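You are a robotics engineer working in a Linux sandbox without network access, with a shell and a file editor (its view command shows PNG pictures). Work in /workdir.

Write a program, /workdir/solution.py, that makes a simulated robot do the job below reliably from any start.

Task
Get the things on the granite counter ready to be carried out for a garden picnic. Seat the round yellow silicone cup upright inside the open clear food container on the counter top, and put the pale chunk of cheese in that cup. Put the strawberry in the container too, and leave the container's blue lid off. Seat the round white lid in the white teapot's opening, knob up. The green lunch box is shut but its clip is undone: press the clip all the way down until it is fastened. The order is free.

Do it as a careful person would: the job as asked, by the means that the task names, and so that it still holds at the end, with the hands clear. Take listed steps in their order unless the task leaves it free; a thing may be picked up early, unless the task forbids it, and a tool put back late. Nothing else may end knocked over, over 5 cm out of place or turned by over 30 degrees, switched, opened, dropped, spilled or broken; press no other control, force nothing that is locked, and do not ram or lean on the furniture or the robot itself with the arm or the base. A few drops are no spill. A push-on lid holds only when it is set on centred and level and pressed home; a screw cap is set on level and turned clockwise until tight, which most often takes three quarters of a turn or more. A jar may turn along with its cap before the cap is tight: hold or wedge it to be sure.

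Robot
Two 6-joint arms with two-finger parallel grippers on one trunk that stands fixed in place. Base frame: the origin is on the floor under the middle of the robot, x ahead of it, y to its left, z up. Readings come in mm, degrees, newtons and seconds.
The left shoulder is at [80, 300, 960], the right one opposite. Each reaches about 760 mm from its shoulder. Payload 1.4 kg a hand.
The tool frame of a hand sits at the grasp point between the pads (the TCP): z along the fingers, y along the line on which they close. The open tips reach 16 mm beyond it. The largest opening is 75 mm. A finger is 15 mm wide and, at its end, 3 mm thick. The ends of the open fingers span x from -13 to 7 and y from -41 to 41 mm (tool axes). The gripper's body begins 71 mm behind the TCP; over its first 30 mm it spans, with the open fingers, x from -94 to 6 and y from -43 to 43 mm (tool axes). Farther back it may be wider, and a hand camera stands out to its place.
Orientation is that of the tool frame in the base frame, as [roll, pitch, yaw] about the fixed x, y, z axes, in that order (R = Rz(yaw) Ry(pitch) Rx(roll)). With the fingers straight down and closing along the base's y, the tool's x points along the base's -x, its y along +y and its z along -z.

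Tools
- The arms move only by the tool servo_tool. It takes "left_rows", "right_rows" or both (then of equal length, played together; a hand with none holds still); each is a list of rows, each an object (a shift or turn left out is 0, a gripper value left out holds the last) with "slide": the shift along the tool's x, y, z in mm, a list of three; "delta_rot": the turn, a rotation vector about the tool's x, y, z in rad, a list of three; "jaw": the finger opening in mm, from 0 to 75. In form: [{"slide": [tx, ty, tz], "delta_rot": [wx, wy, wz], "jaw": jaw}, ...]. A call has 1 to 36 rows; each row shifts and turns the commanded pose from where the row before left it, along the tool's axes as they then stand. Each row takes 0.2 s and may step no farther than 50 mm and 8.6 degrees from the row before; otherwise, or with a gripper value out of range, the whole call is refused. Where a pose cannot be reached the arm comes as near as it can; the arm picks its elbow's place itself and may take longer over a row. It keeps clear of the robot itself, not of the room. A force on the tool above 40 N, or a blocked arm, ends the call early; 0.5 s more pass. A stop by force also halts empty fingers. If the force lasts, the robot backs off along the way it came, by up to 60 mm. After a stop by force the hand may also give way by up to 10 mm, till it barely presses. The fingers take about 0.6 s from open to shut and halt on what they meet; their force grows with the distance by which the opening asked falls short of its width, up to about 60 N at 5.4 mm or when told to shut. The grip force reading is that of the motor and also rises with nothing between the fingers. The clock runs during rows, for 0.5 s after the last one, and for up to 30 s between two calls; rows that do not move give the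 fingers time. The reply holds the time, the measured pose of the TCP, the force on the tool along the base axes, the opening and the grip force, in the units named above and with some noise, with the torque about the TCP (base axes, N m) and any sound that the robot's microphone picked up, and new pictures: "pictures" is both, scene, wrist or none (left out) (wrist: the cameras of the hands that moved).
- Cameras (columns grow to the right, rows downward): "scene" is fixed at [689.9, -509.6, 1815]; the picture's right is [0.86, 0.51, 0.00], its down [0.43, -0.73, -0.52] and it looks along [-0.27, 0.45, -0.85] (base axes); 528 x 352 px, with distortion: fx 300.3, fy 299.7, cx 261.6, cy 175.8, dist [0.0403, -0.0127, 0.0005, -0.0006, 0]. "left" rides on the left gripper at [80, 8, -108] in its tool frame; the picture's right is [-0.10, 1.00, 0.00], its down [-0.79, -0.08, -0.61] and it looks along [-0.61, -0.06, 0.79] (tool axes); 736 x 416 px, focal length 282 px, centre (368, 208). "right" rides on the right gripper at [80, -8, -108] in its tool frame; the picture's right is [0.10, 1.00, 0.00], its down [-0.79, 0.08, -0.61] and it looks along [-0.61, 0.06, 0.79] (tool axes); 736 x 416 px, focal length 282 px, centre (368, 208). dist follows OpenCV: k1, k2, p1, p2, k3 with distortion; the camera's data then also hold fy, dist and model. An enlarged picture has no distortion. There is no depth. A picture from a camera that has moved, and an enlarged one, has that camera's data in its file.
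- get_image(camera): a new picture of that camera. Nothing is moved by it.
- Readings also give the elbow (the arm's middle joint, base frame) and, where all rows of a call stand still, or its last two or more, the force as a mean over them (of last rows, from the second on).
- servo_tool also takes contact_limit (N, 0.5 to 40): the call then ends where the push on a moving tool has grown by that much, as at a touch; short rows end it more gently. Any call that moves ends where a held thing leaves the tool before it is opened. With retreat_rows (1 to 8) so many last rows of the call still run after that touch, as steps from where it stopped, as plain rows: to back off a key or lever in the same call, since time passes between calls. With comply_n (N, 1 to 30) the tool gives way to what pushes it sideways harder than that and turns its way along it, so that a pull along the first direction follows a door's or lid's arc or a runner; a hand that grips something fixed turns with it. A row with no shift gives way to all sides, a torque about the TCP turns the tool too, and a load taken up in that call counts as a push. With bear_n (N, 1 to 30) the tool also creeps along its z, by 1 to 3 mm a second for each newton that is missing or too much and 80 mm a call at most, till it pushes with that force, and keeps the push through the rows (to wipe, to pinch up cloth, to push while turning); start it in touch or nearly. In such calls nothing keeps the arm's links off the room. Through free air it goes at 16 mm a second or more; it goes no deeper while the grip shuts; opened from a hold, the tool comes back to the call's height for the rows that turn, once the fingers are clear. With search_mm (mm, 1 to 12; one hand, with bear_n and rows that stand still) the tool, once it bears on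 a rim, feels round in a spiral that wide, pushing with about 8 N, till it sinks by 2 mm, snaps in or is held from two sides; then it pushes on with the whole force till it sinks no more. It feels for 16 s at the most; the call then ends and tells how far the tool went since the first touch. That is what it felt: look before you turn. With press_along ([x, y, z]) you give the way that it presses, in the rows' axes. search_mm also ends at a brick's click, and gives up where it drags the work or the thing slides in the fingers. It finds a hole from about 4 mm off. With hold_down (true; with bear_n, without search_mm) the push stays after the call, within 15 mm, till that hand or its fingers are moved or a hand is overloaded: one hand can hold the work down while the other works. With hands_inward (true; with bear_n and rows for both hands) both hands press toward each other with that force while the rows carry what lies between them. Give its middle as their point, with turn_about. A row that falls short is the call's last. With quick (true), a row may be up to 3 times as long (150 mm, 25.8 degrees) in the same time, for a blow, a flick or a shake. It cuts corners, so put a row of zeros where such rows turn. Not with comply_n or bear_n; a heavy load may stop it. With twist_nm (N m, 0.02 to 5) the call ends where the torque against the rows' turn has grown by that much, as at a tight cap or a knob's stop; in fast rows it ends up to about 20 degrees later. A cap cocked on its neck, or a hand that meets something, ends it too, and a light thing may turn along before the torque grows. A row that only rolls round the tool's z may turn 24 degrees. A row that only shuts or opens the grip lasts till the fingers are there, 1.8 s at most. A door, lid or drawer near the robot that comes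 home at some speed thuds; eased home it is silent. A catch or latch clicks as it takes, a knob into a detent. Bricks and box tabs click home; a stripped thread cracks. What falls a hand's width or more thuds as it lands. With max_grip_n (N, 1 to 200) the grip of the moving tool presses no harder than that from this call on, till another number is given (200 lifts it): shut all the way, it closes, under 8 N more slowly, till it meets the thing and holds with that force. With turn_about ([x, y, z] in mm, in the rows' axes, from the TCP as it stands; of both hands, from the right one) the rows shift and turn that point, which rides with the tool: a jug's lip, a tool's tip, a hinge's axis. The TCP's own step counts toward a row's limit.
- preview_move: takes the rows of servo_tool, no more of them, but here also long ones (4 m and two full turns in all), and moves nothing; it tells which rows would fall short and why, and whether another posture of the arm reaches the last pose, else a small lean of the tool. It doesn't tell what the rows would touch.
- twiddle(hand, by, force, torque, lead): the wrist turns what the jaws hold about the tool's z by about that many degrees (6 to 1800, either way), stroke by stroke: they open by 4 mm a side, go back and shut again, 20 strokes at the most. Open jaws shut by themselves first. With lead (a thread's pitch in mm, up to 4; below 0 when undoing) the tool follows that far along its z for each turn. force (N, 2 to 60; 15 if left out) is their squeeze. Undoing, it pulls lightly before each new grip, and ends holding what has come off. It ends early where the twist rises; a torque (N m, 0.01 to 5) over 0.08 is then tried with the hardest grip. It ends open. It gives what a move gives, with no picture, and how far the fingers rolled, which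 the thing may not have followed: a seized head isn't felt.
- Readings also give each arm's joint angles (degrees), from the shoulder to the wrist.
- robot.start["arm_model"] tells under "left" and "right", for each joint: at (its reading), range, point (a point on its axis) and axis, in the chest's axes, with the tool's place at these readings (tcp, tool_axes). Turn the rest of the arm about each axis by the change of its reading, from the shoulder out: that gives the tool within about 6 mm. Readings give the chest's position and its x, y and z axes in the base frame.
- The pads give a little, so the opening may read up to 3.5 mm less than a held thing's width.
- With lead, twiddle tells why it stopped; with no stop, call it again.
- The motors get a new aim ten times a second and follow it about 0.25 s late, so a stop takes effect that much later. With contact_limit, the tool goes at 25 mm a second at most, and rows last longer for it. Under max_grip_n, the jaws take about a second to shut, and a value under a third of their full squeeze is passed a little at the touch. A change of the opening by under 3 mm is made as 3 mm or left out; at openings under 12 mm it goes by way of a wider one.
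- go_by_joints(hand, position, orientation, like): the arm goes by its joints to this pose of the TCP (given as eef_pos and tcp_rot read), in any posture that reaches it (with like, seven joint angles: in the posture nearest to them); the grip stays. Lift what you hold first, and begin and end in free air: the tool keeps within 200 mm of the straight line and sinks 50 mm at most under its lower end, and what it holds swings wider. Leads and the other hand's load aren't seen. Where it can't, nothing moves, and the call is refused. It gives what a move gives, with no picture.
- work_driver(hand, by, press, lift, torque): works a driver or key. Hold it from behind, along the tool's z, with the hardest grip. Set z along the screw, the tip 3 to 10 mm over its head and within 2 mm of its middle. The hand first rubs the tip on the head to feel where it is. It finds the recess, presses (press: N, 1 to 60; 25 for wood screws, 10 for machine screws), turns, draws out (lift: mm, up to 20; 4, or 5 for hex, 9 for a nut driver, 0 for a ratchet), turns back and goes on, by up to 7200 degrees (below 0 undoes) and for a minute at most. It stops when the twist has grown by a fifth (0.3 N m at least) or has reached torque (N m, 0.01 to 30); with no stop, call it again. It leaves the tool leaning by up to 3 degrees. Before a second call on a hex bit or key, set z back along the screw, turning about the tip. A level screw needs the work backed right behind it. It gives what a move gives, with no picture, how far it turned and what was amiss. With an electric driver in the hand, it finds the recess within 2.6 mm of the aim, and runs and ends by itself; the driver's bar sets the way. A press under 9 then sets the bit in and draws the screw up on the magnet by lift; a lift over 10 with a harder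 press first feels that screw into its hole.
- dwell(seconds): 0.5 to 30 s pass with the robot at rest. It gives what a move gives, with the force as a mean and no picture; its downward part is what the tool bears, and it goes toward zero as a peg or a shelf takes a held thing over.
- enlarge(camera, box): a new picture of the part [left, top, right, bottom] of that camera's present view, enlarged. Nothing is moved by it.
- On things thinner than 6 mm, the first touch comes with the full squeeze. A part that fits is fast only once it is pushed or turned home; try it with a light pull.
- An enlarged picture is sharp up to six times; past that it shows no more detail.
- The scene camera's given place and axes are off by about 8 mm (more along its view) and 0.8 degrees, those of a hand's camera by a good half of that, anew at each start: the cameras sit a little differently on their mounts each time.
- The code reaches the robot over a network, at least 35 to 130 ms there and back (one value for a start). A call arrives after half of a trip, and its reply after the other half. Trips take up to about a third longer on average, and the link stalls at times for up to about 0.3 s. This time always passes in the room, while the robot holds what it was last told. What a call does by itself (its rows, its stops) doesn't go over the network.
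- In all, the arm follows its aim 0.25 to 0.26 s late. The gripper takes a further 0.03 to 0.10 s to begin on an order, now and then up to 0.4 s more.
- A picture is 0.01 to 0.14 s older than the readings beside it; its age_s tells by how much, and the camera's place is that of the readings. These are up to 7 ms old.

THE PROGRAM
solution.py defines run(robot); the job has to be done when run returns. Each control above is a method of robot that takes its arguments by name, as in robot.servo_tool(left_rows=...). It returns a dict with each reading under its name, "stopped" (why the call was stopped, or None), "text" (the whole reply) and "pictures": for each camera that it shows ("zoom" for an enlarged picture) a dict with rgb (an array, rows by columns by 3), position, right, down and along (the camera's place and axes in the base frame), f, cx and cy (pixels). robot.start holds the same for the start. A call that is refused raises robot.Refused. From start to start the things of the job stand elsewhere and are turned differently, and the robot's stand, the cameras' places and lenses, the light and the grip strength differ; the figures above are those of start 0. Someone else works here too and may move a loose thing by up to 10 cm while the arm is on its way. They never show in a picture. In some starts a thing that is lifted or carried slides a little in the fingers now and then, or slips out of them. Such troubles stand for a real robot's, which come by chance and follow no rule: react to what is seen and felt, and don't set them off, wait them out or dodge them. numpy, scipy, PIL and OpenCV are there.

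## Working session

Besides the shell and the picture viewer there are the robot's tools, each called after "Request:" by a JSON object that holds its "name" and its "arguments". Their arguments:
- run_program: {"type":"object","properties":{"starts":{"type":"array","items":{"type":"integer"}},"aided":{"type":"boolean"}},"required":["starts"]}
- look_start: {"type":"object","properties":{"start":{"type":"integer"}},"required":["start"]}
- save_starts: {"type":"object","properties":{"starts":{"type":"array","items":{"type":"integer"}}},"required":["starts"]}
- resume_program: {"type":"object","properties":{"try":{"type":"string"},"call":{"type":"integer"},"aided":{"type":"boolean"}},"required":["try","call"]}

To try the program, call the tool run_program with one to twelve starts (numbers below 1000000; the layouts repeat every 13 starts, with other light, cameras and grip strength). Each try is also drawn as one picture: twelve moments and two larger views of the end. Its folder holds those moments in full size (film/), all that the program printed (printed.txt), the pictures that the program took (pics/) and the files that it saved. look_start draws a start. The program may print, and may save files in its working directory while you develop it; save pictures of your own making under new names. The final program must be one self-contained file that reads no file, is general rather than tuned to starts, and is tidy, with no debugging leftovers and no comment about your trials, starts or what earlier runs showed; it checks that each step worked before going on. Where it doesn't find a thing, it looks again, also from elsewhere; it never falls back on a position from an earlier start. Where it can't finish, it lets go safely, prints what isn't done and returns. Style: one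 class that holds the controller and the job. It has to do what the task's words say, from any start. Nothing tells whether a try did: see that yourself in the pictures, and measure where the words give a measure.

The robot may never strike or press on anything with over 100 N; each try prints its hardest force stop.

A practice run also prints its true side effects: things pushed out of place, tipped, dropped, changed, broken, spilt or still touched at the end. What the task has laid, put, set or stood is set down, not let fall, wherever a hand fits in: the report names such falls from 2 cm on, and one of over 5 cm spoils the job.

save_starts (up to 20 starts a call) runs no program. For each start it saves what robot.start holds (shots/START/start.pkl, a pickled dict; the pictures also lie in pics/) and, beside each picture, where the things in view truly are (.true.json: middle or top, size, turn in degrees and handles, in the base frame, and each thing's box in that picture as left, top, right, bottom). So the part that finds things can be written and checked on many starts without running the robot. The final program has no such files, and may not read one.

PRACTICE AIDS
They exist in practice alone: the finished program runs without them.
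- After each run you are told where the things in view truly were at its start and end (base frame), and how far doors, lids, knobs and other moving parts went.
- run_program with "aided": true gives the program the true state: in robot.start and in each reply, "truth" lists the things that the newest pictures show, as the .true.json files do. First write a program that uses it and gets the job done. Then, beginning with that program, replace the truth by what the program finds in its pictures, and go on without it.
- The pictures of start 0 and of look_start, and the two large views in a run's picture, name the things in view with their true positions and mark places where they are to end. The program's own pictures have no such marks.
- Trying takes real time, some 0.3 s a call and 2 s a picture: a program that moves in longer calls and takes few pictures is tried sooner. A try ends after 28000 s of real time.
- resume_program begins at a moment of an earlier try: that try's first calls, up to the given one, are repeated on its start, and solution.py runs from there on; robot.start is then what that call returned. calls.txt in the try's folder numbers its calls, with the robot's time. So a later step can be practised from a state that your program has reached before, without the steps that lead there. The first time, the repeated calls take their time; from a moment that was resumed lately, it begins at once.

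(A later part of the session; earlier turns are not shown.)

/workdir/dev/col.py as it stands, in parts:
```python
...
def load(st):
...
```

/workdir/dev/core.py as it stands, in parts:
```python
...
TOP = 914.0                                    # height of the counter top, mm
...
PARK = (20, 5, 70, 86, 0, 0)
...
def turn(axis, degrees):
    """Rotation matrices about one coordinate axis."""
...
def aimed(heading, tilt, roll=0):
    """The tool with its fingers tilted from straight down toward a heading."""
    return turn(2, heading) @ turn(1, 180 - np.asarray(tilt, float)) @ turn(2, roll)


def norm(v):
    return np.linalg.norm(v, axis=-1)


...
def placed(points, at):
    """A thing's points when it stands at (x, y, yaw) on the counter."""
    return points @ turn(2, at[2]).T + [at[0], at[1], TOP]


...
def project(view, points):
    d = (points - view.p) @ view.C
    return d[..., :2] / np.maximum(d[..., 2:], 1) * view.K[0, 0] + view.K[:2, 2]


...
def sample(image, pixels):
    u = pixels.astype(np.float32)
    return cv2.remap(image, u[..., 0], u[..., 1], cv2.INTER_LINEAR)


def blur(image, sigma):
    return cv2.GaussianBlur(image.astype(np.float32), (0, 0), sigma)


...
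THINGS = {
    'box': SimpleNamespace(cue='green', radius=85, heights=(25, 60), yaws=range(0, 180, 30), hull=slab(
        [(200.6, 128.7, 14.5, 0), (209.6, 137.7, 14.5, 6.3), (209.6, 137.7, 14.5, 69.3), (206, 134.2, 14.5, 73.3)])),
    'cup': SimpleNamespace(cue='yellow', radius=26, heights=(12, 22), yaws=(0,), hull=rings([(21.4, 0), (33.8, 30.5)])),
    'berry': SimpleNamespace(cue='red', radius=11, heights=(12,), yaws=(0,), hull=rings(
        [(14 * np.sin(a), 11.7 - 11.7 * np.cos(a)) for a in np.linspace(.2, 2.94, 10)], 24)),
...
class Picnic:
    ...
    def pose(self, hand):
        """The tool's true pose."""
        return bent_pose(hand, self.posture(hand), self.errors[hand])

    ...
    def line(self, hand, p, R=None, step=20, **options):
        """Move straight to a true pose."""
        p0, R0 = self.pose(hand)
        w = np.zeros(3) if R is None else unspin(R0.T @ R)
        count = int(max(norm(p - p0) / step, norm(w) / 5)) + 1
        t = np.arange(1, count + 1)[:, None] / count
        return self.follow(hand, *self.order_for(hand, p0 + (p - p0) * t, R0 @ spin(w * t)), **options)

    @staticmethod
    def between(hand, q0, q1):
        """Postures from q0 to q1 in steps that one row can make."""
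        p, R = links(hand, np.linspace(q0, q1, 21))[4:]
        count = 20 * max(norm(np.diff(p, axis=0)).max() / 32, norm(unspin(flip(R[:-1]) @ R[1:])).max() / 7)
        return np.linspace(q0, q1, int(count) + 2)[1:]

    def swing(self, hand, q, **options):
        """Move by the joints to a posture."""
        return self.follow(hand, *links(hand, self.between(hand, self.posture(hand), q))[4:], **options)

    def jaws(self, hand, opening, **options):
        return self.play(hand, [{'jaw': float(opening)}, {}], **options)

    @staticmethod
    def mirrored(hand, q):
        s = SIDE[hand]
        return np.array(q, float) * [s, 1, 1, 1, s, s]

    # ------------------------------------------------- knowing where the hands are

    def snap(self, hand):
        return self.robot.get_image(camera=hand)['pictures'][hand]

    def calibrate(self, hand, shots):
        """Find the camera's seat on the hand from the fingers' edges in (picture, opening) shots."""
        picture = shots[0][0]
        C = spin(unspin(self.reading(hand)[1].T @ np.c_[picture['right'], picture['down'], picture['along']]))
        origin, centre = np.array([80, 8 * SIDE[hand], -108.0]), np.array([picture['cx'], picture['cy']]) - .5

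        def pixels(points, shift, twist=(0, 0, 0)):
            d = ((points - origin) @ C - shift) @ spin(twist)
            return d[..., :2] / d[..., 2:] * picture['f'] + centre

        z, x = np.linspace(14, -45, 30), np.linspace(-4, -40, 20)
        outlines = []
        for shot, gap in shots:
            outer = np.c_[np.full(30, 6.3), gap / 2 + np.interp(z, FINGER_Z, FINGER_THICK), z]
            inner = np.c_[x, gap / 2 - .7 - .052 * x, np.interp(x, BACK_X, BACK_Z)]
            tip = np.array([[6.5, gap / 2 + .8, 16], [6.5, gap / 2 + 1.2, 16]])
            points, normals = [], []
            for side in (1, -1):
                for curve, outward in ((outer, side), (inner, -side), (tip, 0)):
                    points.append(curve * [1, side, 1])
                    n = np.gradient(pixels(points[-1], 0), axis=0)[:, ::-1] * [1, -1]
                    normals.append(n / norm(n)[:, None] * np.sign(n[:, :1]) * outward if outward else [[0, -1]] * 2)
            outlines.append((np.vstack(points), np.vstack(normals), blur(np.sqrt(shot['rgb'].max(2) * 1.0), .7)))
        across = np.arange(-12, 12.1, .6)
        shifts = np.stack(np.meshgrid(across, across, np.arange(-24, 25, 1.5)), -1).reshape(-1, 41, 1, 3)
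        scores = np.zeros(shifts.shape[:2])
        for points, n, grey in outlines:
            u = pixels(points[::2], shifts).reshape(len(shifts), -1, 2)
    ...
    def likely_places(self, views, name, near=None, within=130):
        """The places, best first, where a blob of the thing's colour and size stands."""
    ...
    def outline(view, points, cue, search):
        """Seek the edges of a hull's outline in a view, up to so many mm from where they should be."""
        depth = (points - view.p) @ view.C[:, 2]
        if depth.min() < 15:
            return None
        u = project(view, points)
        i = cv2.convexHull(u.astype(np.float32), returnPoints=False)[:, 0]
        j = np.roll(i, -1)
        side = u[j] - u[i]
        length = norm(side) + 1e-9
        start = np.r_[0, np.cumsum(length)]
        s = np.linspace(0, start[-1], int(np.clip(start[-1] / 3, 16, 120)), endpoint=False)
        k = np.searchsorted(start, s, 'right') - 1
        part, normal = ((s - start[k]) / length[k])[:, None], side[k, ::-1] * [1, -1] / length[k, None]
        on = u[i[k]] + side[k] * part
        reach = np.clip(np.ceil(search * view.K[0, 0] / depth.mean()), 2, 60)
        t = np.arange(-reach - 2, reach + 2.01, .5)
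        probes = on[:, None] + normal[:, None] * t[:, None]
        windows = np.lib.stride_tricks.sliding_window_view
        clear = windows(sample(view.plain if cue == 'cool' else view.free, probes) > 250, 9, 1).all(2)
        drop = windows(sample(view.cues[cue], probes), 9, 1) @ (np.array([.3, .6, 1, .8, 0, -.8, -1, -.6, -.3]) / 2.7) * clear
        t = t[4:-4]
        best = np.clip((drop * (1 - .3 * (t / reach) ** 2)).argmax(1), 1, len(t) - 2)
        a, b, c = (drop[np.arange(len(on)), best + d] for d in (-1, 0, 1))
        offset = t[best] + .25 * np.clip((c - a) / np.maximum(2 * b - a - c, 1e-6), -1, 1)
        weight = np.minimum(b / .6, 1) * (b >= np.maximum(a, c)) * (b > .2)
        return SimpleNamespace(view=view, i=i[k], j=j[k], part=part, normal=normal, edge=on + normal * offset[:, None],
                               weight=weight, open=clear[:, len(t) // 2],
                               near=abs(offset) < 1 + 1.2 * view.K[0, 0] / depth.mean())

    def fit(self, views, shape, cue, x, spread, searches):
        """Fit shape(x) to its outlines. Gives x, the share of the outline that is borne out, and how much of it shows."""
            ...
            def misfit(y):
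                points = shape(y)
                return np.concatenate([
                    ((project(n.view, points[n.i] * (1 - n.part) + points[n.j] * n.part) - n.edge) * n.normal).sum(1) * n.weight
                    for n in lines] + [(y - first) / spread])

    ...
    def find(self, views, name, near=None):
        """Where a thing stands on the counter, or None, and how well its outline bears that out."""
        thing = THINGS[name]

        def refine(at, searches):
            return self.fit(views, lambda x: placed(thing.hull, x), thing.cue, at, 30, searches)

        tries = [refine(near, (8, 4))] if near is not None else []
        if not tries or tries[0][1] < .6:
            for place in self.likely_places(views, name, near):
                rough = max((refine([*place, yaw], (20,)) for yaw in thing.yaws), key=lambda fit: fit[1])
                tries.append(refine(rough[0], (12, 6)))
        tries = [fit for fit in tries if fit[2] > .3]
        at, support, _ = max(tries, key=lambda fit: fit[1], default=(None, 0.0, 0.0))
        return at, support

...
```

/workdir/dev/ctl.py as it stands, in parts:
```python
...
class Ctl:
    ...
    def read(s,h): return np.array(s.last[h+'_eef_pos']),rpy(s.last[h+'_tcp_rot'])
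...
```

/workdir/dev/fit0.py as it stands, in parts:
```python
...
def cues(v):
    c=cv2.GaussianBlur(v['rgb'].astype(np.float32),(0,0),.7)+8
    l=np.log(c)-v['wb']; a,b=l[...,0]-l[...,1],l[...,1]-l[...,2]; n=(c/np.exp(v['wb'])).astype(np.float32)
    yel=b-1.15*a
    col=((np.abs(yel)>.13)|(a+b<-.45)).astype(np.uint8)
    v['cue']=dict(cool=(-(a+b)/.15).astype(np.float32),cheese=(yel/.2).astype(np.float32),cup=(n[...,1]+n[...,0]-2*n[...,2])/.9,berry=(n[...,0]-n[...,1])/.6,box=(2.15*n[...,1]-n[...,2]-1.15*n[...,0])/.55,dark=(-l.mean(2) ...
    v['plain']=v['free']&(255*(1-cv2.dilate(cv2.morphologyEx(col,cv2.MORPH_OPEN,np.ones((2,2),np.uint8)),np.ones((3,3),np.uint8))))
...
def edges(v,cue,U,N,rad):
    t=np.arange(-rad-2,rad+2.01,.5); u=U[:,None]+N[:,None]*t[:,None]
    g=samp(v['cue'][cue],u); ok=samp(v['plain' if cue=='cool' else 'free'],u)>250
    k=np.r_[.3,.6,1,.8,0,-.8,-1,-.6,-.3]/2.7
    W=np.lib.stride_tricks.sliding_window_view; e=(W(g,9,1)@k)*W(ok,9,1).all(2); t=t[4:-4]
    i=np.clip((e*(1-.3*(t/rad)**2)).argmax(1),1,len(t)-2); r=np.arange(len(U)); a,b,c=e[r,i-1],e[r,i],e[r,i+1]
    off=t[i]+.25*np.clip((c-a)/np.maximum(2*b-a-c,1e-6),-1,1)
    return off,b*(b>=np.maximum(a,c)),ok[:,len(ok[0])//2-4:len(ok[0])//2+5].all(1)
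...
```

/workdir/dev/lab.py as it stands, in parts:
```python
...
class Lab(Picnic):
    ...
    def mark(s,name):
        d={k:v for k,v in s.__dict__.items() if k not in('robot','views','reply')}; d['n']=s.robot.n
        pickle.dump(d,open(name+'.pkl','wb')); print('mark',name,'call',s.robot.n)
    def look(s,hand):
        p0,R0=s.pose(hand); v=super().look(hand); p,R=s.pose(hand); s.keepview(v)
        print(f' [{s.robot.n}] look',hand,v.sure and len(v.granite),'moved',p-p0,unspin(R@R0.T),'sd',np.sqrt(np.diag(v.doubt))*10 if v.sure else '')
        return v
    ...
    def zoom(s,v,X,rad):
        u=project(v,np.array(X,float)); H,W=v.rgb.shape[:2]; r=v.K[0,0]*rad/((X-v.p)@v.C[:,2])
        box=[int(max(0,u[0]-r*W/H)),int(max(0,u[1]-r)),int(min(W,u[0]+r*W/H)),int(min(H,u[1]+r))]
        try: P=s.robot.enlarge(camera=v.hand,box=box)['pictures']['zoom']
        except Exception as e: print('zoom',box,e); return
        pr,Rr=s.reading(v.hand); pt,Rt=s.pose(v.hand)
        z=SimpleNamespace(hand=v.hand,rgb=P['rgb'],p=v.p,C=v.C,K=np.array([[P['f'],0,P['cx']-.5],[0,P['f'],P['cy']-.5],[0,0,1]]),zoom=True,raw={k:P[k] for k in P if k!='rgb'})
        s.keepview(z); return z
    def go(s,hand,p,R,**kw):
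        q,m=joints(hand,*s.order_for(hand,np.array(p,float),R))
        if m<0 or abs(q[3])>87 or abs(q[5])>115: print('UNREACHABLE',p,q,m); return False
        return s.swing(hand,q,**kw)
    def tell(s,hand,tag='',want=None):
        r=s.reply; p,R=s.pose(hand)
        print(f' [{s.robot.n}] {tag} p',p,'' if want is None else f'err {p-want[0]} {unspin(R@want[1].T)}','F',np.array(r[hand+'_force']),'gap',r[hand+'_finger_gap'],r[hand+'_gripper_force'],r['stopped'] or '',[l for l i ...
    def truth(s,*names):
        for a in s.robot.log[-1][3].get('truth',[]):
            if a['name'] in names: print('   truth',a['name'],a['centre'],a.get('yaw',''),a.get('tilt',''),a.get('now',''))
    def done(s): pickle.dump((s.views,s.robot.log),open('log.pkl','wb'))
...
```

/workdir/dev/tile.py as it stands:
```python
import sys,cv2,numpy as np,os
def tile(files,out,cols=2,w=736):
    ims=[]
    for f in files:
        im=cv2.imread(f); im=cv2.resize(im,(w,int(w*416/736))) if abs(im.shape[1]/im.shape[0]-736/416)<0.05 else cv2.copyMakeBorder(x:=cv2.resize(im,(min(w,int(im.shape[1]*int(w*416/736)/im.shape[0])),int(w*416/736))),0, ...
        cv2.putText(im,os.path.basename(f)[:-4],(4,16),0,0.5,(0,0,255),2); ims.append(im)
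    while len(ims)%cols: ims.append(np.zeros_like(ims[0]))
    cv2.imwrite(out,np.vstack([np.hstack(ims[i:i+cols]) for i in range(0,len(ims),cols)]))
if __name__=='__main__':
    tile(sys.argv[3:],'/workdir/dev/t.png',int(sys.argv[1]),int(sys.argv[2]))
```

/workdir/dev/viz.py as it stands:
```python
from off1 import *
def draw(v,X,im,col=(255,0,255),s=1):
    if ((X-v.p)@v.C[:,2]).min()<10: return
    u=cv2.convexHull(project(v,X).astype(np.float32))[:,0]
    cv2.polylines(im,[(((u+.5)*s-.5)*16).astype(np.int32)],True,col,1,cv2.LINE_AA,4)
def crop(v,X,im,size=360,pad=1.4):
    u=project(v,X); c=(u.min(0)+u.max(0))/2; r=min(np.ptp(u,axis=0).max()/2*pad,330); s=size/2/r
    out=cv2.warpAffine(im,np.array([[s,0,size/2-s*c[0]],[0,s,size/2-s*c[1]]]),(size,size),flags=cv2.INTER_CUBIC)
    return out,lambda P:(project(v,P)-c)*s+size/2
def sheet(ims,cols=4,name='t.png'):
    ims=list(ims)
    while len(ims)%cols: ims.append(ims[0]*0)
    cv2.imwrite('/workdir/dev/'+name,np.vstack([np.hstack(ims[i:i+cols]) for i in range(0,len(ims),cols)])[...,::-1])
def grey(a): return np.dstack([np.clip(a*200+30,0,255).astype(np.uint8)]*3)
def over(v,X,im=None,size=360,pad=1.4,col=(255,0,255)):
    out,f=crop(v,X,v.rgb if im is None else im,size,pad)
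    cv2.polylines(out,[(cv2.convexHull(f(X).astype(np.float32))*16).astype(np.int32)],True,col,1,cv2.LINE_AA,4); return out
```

View /workdir/dev/t.png

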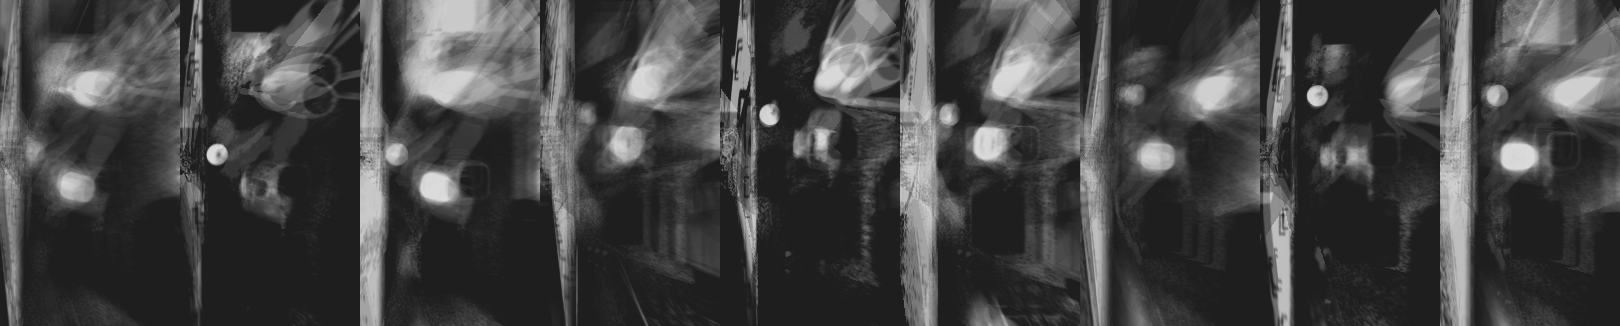

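```bash
cd /workdir/dev; python3 - <<'E'
s=open('core.py').read()
a=s.index("    @staticmethod\n    def outline("); b=s.index("        reach = np.clip(np.ceil(search")
s=s[:a]+'''    @staticmethod
    def contour(view, points, most):
        """Spots along a hull's outline, each as a blend of two of its points, with their outward normals."""
        u = project(view, points)
        i = cv2.convexHull(u.astype(np.float32), returnPoints=False)[:, 0]
        j = np.roll(i, -1)
        side = u[j] - u[i]
        length = norm(side) + 1e-9
        start = np.r_[0, np.cumsum(length)]
        s = np.linspace(0, start[-1], int(np.clip(start[-1] / 3, 16, most)), endpoint=False)
        k = np.searchsorted(start, s, 'right') - 1
        part = ((s - start[k]) / length[k])[:, None]
        return lambda p: p[i[k]] * (1 - part) + p[j[k]] * part, side[k, ::-1] * [1, -1] / length[k, None]

    def scan(self, views, name, place):
        """The pose near a rough place at which a thing's outline meets the strongest edges."""
        thing = THINGS[name]
        step = 2 + thing.radius / 15
        shifts = np.c_[np.mgrid[-6:7, -6:7].reshape(2, -1).T * step, np.zeros(169)]
        scores = np.zeros((len(thing.yaws), len(shifts)))
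        for view in views:
            depth = (np.r_[place, TOP] - view.p) @ view.C[:, 2]
            if depth < thing.radius:
                continue
            across = max(1.5, step * view.K[0, 0] / depth)
            cue = blur(view.cues[thing.cue], across / 2)
            for score, yaw in zip(scores, thing.yaws):
                points = placed(thing.hull, [*place, yaw])
                spots, normal = self.contour(view, points, 48)
                u = project(view, spots(points) + shifts[:, None])
                inner, outer = u - across * normal, u + across * normal
                clear = np.minimum(*(sample(view.plain if thing.cue == 'cool' else view.free, w) for w in (inner, outer))) > 250
                score += (np.clip(sample(cue, inner) - sample(cue, outer), -.3, .7) * clear).mean(1)
        k, i = np.unravel_index(scores.argmax(), scores.shape)
        return np.r_[place + shifts[i, :2], thing.yaws[k]]

    def outline(self, view, points, cue, search):
        """Seek the edges of a hull's outline in a view, up to so many mm from where they should be."""
        depth = (points - view.p) @ view.C[:, 2]
        if depth.min() < 15:
            return None
        spots, normal = self.contour(view, points, 120)
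        on = project(view, spots(points))
'''+s[b:]
s=s.replace("i=i[k], j=j[k], part=part, normal","spots=spots, normal")
s=s.replace("project(n.view, points[n.i] * (1 - n.part) + points[n.j] * n.part)","project(n.view, n.spots(points))")
s=s.replace("""            for place in self.likely_places(views, name, near):
                rough = max((refine([*place, yaw], (20,)) for yaw in thing.yaws), key=lambda fit: fit[1])
                tries.append(refine(rough[0], (12, 6)))
""","""            tries += [refine(self.scan(views, name, place), (10, 5)) for place in self.likely_places(views, name, near)]
""")
s=s.replace("yaws=range(0, 180, 30)","yaws=range(0, 180, 10)")
open('core.py','w').write(s)
E
export OMP_NUM_THREADS=1; (python3 off1.py 0 1 2 3 4 5 6 7 > a.txt 2>&1 & python3 off1.py 8 9 10 11 12 13 16 25 > b.txt 2>&1; wait); cat a.txt b.txt | sed 's/cup.*chee/ chee/;s/teap.*cont/cont/'
```

```text
0 10 edge15 sc0.25  box 10,-0,0°(0.57)  chee 10,-1,-0°(0.70) cont 11,-0,-0°(0.78) t 6+2
1 10 edge6 sc-0.04  box 5,-1,-1°(0.66)  chee -0,-0,0°(0.70) cont 1,-2,-0°(0.66) t 7+3
2 10 edge7 sc0.06  box 2,-2,0°(0.64)  chee 3,-3,0°(0.68) cont 2,-2,0°(0.67) t 8+3
3 10 edge-4 sc0.64  box -4,-1,-0°(0.56)  chee -7,-2,-0°(0.77) cont -6,-2,-0°(0.73) t 8+2
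4 10 edge6 sc0.16  box 3,0,-0°(0.77)  chee 1,1,-0°(0.74) cont 1,-0,-0°(0.72) t 7+3
5 10 edge2 sc0.14  box -1,-2,-0°(0.55)  chee -1,-2,0°(0.77) cont -2,-2,0°(0.53) t 5+2
6 10 edge8 sc0.15  box 6,-1,-0°(0.55)  chee 3,-0,-1°(0.67) cont 3,-1,-0°(0.75) t 8+3
7 10 edge8 sc0.05  box 4,1,0°(0.67)  chee 4,1,-0°(0.69) cont 4,1,0°(0.79) t 8+4
8 10 edge4 sc0.25  box -3,-2,1°(0.57)  chee -2,-4,1°(0.70) cont -1,-3,1°(0.71) t 6+2
9 10 edge6 sc0.09  box 1,-0,0°(0.73)  chee 3,-1,1°(0.61) cont 2,-1,1°(0.73) t 8+3
10 10 edge4 sc-0.07  box 4,-0,0°(0.67)  chee 4,-0,-0°(0.76) cont 4,-0,-0°(0.79) t 9+4
11 10 edge10 sc-0.21  box 13,-1,-0°(0.61)  chee 10,-0,-1°(0.65) cont 11,-1,0°(0.77) t 9+3
12 10 edge8 sc0.21  box 5,1,-0°(0.66)  chee 2,1,-2°(0.55) cont 3,0,-0°(0.74) t 7+2
13 10 edge8 sc0.10  box 8,0,0°(0.62)  chee 7,-0,-1°(0.74) cont 8,0,-1°(0.79) t 5+3
16 10 edge-2 sc0.89  box -2,0,-0°(0.44)  chee -5,-2,-1°(0.73) cont -5,-1,-0°(0.75) t 8+4
25 10 edge6 sc0.12  box 4,-1,-0°(0.51)  chee 2,-0,-4°(0.50) cont 2,-1,-1°(0.60) t 9+3
```

Request:
{"name": "run_program", "arguments": {"starts": [0]}}

```text
start 0: the program ran to its end; ended at 80 s after 45 calls; force stops 0; side effects: none; picture: runs/008_start0/film.png
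truly, at the start (base frame, mm): muffin cup middle [577.0, 217.0, 930.0], turned -76.0 degrees; food container middle [566.0, 98.0, 943.0], turned -165.0 degrees; parmesan chunk middle [406.0, 77.0, 927.0], turned -130.0 degrees; strawberry middle [430.0, 295.0, 928.0], turned 155.0 degrees; teapot lid middle [408.0, -32.0, 934.0], turned -101.0 degrees; teapot middle [615.0, -295.0, 973.0], turned 179.0 degrees; lunch box clip middle [489.0, 383.0, 976.0], turned to 90.0 degrees (shut 0.0, open 90.0); dishwasher start button middle [376.0, -325.0, 835.0], slid to -0.0 (shut 0.0, open 3.0); lunch box middle [576.0, 383.0, 936.0], turned -90.0 degrees; lunch box lid middle [577.0, 385.0, 982.0], turned to -0.0 degrees (shut 0.0, open 105.0); narrow cabinet drawer middle [581.0, 387.0, 775.0], slid to 0.0 (shut 0.0, open 400.0); dishwasher door middle [405.0, -122.0, 489.0], turned to 0.0 degrees (shut 0.0, open 88.0)
truly, at the end (base frame, mm): muffin cup middle [577.0, 217.0, 930.0], turned -76.0 degrees; food container middle [566.0, 98.0, 943.0], turned -165.0 degrees; parmesan chunk middle [406.0, 77.0, 927.0], turned -130.0 degrees; strawberry middle [430.0, 295.0, 928.0], turned 155.0 degrees; teapot lid middle [408.0, -32.0, 934.0], turned -101.0 degrees; teapot middle [615.0, -295.0, 973.0], turned 179.0 degrees; lunch box clip middle [489.0, 383.0, 976.0], turned to 89.8 degrees (shut 0.0, open 90.0); lunch box lid middle [577.0, 385.0, 982.0], turned to -0.0 degrees (shut 0.0, open 105.0); lunch box middle [576.0, 383.0, 936.0], turned -90.0 degrees
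truly, parts that move: lunch box clip turns from 0 (shut) to 90 (open) degrees: 90 at the start, 89.8 to 90 on the way, 89.8 at the end; dishwasher start button slides from 0 (shut) to 3 (open) mm: -0 at the start, -0 to -0 on the way, -0 at the end; lunch box lid turns from 0 (shut) to 105 (open) degrees: -0 at the start, -0 to -0 on the way, -0 at the end; narrow cabinet drawer slides from 0 (shut) to 400 (open) mm: 0 at the start, 0 to 0 on the way, 0 at the end; dishwasher door turns from 0 (shut) to 88 (open) degrees: 0 at the start, 0 to 0 on the way, 0 at the end; toaster cancel button slides from 0 (shut) to 3 (open) mm: -0 at the start, -0 to -0 on the way, -0 at the end
{'box': array([586.2, 383.3,  90.2]), 'cup': array([583.7, 217.3,   0.1]), 'berry': array([435. , 294.8, -10. ]), 'cheese': array([413.3,  76.5,  49.3]), 'teapot': array([ 619.6, -294.6,  180. ]), 'lid': array([415.7, -32.6,   0.4]), 'container': array([573.2,  98.5,  14.5])} 372.0
mark surveyed call 32
UNREACHABLE [ 481.2  383.3 1052. ] [ 10.8  50.8  13.8 105.7   2.8  16.2] -10.085100558928161
 [33] go p [ 486.7  385.8 1014.1] err [-4.5  2.6  7.1] [-0.1 -0.4  0.9] F [-1.3  0.3  2.9] gap 0.0 46.5  
 [34] look left 177 moved [-1.6  1.2 -1.6] [-0.   0.2  0.2] sd [1.1 1.8 1.4 0.1 0.3 0.2]
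 [36] again p [ 490.9  382.3 1005.5] err [-0.3 -1.  -1.5] [ 0.1  0.  -0.3] F [5.6 1.6 3.1] gap 0.0 46.1  
 [37] go p [ 503.5  351.9 1030.2] err [  2.2  -1.4 -11.8] [-0.3  1.2 -0.8] F [ 3.6  1.3 -0.8] gap 0.0 45.7  
 [38] look left 191 moved [ 1.2 -0.1 -0. ] [-0.1 -0.  -0.1] sd [2.6 1.7 2.9 0.4 0.3 0.4]
 [40] again p [ 501.9  352.6 1041. ] err [ 0.7 -0.7 -1. ] [-0.2  0.1  0. ] F [-0.3  0.2 -2. ] gap 0.0 45.6  
 [41] go p [ 502.7  342.2 1002.6] err [ 1.4 -1.1  5.6] [ 0.4 -0.4  0.2] F [6.2 0.6 1.4] gap 0.0 46.0  
 [42] look left 170 moved [ 0.1 -1.2  0.8] [ 0.  -0.1 -0.1] sd [2.1 2.1 2.5 0.3 0.3 0.4]
 [44] again p [500.5 342.9 998.1] err [-0.7 -0.3  1.1] [-0.1 -0.3  0.2] F [ 3.6 -0.4  1.3] gap 0.0 45.5  
UNREACHABLE [ 491.2  423.3 1032. ] [ 23.2  23.8  67.8  76.5  33.6 120.9] 56.14355312175269
```

```bash
cd /workdir; ls runs/008_start0/pics | tail -14 | tr '\n' ' '; python3 dev/tile.py 2 736 $(ls runs/008_start0/pics/*.png | tail -6); head -c 1500 runs/008_start0/calls.txt | tail -c 600
```

```text
038_right.json 038_right.png 043_left.json 043_left.png 044_zoom.json 044_zoom.png 047_left.json 047_left.png 049_zoom.json 049_zoom.png 052_left.json 052_left.png 053_zoom.json 053_zoom.png ervo_tool
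17 28.1 s get_image
18 31.2 s servo_tool
19 32.9 s servo_tool
20 33.9 s servo_tool
21 34.1 s get_image
22 35.3 s servo_tool
23 35.4 s get_image
24 38.2 s servo_tool
25 38.3 s get_image
26 41.7 s servo_tool
27 41.8 s get_image
28 47.9 s servo_tool
29 48.0 s get_image
30 51.9 s servo_tool
31 52.0 s get_image
32 55.1 s servo_tool
33 68.0 s servo_tool
34 68.1 s get_image
35 68.6 s enlarge
36 69.5 s servo_tool
37 72.9 s servo_tool
38 73.1 s get_image
39 73.5 s enlarge
40 74.3 s servo_tool
41 75.9 s servo_tool
42 76.0 s get_image
43 76.6 s enlarge
44 77.4 s servo_tool
45 80.1 s servo_tool
```

View /workdir/dev/t.png

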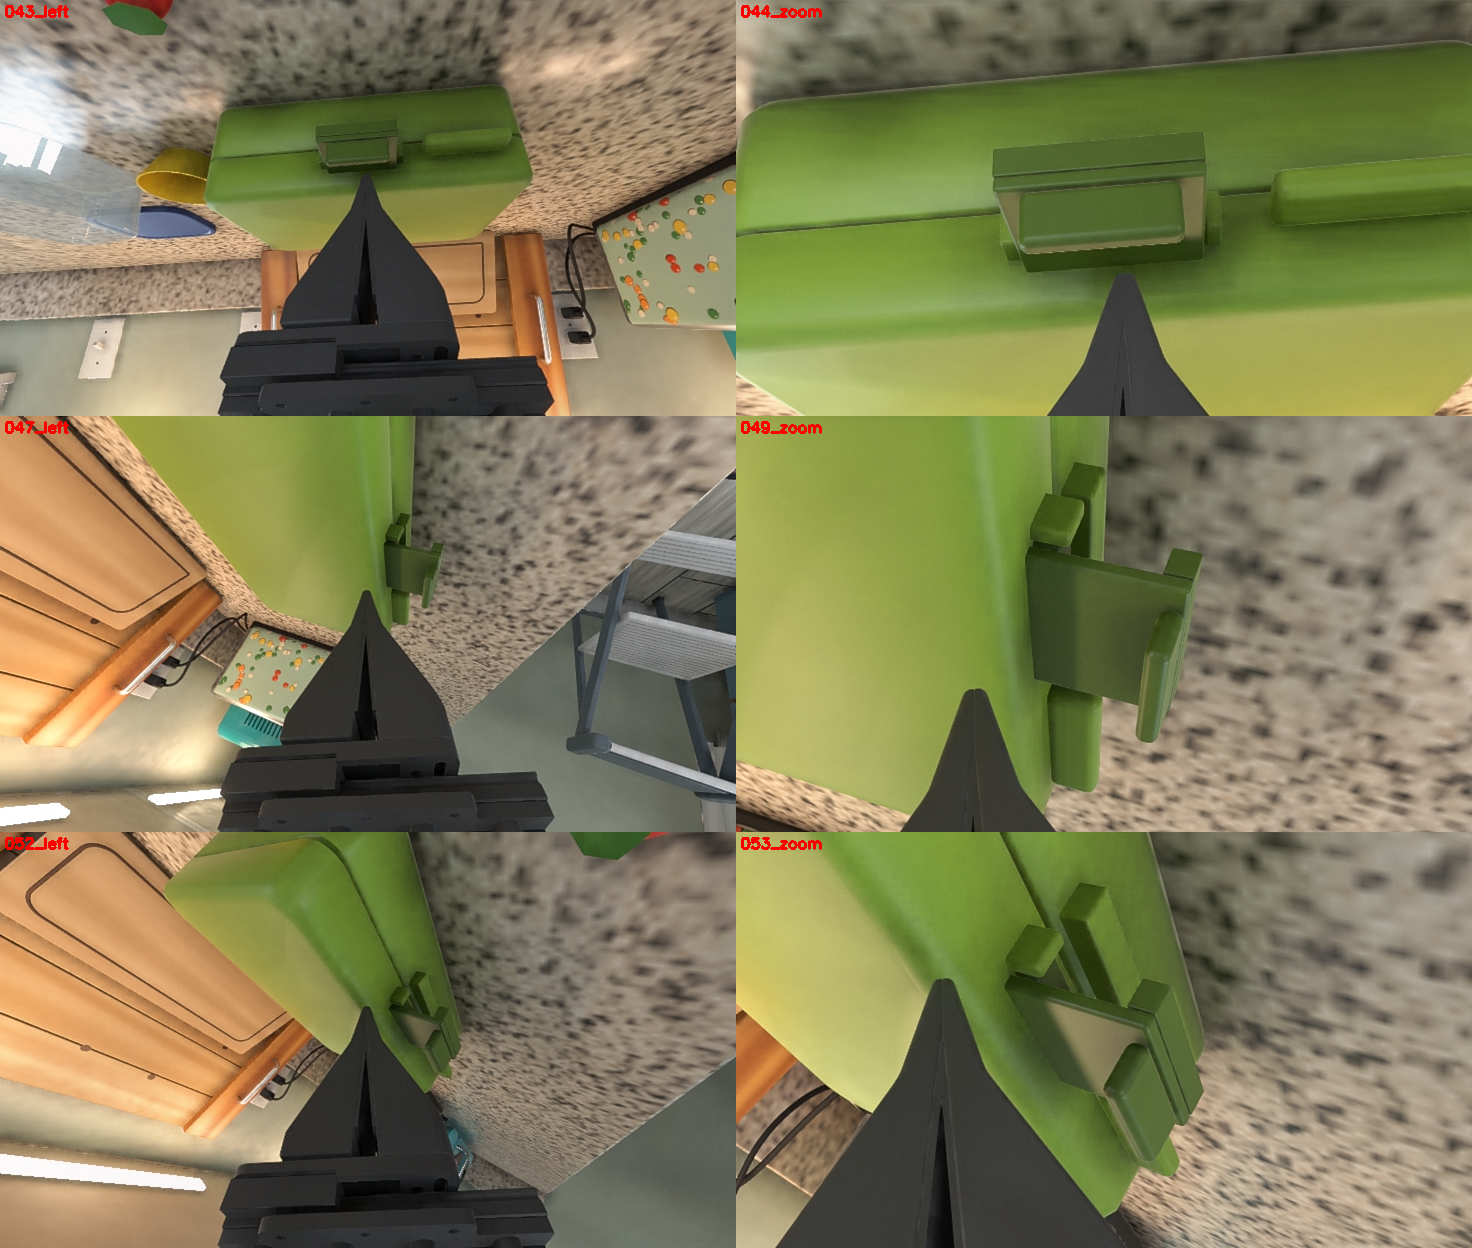

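```bash
cd /workdir/dev; cat > t1.py <<'E'
from viz import *
W,L=pickle.load(open('../runs/008_start0/log.pkl','rb')); Z=[SimpleNamespace(**w) for w in W if w.get('zoom')]
print([z.rgb.shape for z in Z], Z[0].raw.keys(), Z[0].K)
pts={'plate inner':[(289,272),(292,140),(271,154)],'plate outer':[(257,192),(454,172),(414,193)],'hook':[(257,151),(466,137),(439,153)],'tab-':[(286,248),(424,202),(372,260)],'tab+':[(447,238),(411,322),(412,328)]}
b=Z[0].at['box']; o=np.array([b[0],b[1],TOP])
for n,U in pts.items():
    f=lambda X:np.concatenate([project(z,X)-np.array(u)*z.rgb.shape[1]/736 for z,u in zip(Z,U)])
    r=optimize.least_squares(f,o+[-90,0,60]); print(n,r.x-o,r.fun)
E
python3 t1.py
```

```text
[(416, 736, 3), (416, 736, 3), (416, 736, 3)] dict_keys(['position', 'right', 'down', 'along', 'f', 'cx', 'cy', 'age_s']) [[733.6   0.  392.2]
 [  0.  733.6 360.9]
 [  0.    0.    1. ]]
plate inner [-69.5 -21.   62.3] [-0.9 -2.3 -0.6  1.2 -1.   0.1]
plate outer [-101.4  -21.1   61.6] [-1.7 -4.9 -1.   2.  -3.2  0.8]
hook [-101.6  -21.1   52.3] [-0.6 -3.7  0.9  1.  -3.9  0.7]
tab- [-97.9 -17.3  71.9] [ -8.1  -7.5  -6.4  22.8   0.5 -15.8]
tab+ [-99.6  15.   74.3] [-1.7 -4.3 -1.6  4.  -2.2 -0.4]
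```

```bash
cd /workdir
cat > solution.py <<'E'
import sys
sys.path.insert(0,'/workdir/dev')
from lab import *
def run(robot):
    c=Lab(robot,'/workdir/runs/008_start0/surveyed.pkl')
    try:
        b=c.at['box']; piv=np.array([b[0]-71.6,b[1],TOP+54]); h='left'
        c.swing('right',np.array([15,25,25,75,0,-90.])); vr=c.look('right')
        R=aimed(0,50); tip=R@[3,0,15]
        def arc(a,r=(-22,0,11)): return piv+turn(1,-a)@r-tip
        c.go(h,arc(0)+[0,0,45],R,jaw=0); c.look(h)
        c.line(h,arc(0)+[0,0,25],R); c.line(h,arc(0)+[0,0,15],R)
        for a in (0,20,40,60,75,90):
            c.line(h,arc(a),R,step=4); c.tell(h,f'a{a}',(arc(a),R)); c.zoom(vr,piv,70); c.truth('lunch box clip','lunch box')
        for k in range(3):
            c.line(h,c.pose(h)[0]+[3,0,-3],R,step=2); c.tell(h,f'push',(arc(90),R)); c.zoom(vr,piv,70); c.truth('lunch box clip','lunch box')
        c.line(h,arc(90)+[-25,0,25],R); c.line(h,arc(0)+[-20,0,45],R); v=c.look(h);c.zoom(v,piv,60); c.truth('lunch box clip','lunch box')
        c.swing(h,c.mirrored(h,PARK))
    finally: c.done()
E
```

```text
(no output)
```

Request:
{"name": "resume_program", "arguments": {"try": "008_start0", "call": 32, "aided": true}}

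```text
start 0: the program ran to its end; ended at 82 s after 29 calls; force stops 0; side effects: none; picture: runs/009_start0/film.png
truly, at the start (base frame, mm): muffin cup middle [577.0, 217.0, 930.0], turned -76.0 degrees; food container middle [566.0, 98.0, 943.0], turned -165.0 degrees; parmesan chunk middle [406.0, 77.0, 927.0], turned -130.0 degrees; strawberry middle [430.0, 295.0, 928.0], turned 155.0 degrees; teapot lid middle [408.0, -32.0, 934.0], turned -101.0 degrees; teapot middle [615.0, -295.0, 973.0], turned 179.0 degrees; lunch box clip middle [489.0, 383.0, 976.0], turned to 90.0 degrees (shut 0.0, open 90.0); dishwasher start button middle [376.0, -325.0, 835.0], slid to -0.0 (shut 0.0, open 3.0); lunch box middle [576.0, 383.0, 936.0], turned -90.0 degrees; lunch box lid middle [577.0, 385.0, 982.0], turned to -0.0 degrees (shut 0.0, open 105.0); narrow cabinet drawer middle [581.0, 387.0, 775.0], slid to 0.0 (shut 0.0, open 400.0); dishwasher door middle [405.0, -122.0, 489.0], turned to 0.0 degrees (shut 0.0, open 88.0)
truly, at the end (base frame, mm): muffin cup middle [577.0, 217.0, 930.0], turned -76.0 degrees; food container middle [566.0, 98.0, 943.0], turned -165.0 degrees; parmesan chunk middle [406.0, 77.0, 927.0], turned -130.0 degrees; strawberry middle [430.0, 295.0, 928.0], turned 155.0 degrees; teapot lid middle [408.0, -32.0, 934.0], turned -101.0 degrees; teapot middle [615.0, -295.0, 973.0], turned 179.0 degrees; lunch box clip middle [522.0, 383.0, 950.0], turned to 7.3 degrees (shut 0.0, open 90.0); lunch box lid middle [601.0, 385.0, 982.0], turned to -0.0 degrees (shut 0.0, open 105.0); lunch box middle [600.0, 383.0, 936.0], turned -90.0 degrees
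truly, parts that move: lunch box clip turns from 0 (shut) to 90 (open) degrees: 90 at the start, 6.8 to 90 on the way, 7.3 at the end; dishwasher start button slides from 0 (shut) to 3 (open) mm: -0 at the start, -0 to -0 on the way, -0 at the end; lunch box lid turns from 0 (shut) to 105 (open) degrees: -0 at the start, -0 to -0 on the way, -0 at the end; narrow cabinet drawer slides from 0 (shut) to 400 (open) mm: 0 at the start, 0 to 0 on the way, 0 at the end; dishwasher door turns from 0 (shut) to 88 (open) degrees: 0 at the start, 0 to 0 on the way, 0 at the end
 [34] look right 388 moved [-0.2 -1.5 -0.8] [ 0.1  0.2 -0.2] sd [2.2 2.1 2.7 0.3 0.2 0.2]
 [36] look left 123 moved [-2.4  1.5 -2.2] [-0.1  0.3  0.3] sd [1.4 3.1 1.9 0.2 0.4 0.4]
 [39] a0 p [484.7 383.1 996.5] err [ 1.7 -0.2  5.6] [ 0.4 -1.2 -0.1] F [0.2 0.5 2.8] gap 0.0 45.9  
   truth lunch box clip [488.0, 383.0, 974.0]   84.5
   truth lunch box [576.0, 383.0, 936.0] -90.0 0 
 [41] a20 p [482.1 382.9 984.3] err [ 1.5 -0.3  1.6] [ 0.1 -0.3 -0.3] F [-0.3  0.6  2.1] gap 0.0 46.1  
   truth lunch box clip [488.0, 383.0, 967.0]   63.9
   truth lunch box [576.0, 383.0, 936.0] -90.0 0 
 [43] a40 p [481.5 383.  974.2] err [ 0.4 -0.3 -0.1] [ 0.   0.1 -0.1] F [2.6 2.1 2.9] gap 0.0 45.5  
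   truth lunch box clip [489.0, 383.0, 960.0]   45.6
   truth lunch box [576.0, 383.0, 936.0] -90.0 0 
 [45] a60 p [483.2 382.6 966.1] err [-1.3 -0.7 -0.3] [-0.2  0.1  0.1] F [-1.5  1.   2.3] gap 0.0 46.4  
   truth lunch box clip [494.0, 383.0, 953.0]   22.6
   truth lunch box [576.0, 383.0, 936.0] -90.0 0 
 [47] a75 p [486.5 383.3 961.3] err [-2.3  0.  -0.2] [-0.2  0.1  0.1] F [-5.6  0.1  3.1] gap 0.0 46.0  
   truth lunch box clip [499.0, 383.0, 950.0]   7.0
   truth lunch box [578.0, 383.0, 936.0] -90.0 0 
 [49] a90 p [495.1 384.9 961.1] err [1.  1.6 3.2] [ 0.1 -0.7  0.1] F [-5.2  0.1  1.7] gap 0.0 46.3  
   truth lunch box clip [508.0, 383.0, 950.0]   7.0
   truth lunch box [586.0, 383.0, 936.0] -90.0 0 
 [51] push p [500.5 384.9 960.9] err [6.4 1.7 3. ] [ 0.4 -0.9 -0. ] F [-4.1 -0.3  1.3] gap 0.0 46.1  
   truth lunch box clip [513.0, 383.0, 950.0]   7.0
   truth lunch box [591.0, 383.0, 936.0] -90.0 0 
 [53] push p [506.2 386.  960.5] err [12.1  2.8  2.6] [ 0.2 -0.6 -0.1] F [-5.5 -0.3  1.4] gap 0.0 46.0  
   truth lunch box clip [519.0, 383.0, 950.0]   6.9
   truth lunch box [597.0, 383.0, 936.0] -90.0 0 
 [55] push p [509.1 386.9 960.7] err [15.1  3.6  2.8] [ 0.3 -0.8 -0.1] F [-5.4 -1.3  3.7] gap 0.0 46.1  
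   truth lunch box clip [522.0, 383.0, 950.0]   6.8
   truth lunch box [600.0, 383.0, 936.0] -90.0 0 
 [59] look left 170 moved [ 0.5 -2.4 -0.2] [ 0.  -0.1 -0.4] sd [1.2 2.4 1.7 0.1 0.3 0.3]
   truth lunch box clip [522.0, 383.0, 950.0]   7.3
   truth lunch box [600.0, 383.0, 936.0] -90.0 0
```

```bash
cd /workdir; python3 dev/tile.py 3 500 $(ls runs/009_start0/pics/*zoom.png | sed -n '1,7p;10p') $(ls runs/009_start0/pics/*left.png | tail -1)
```

```text
(no output)
```

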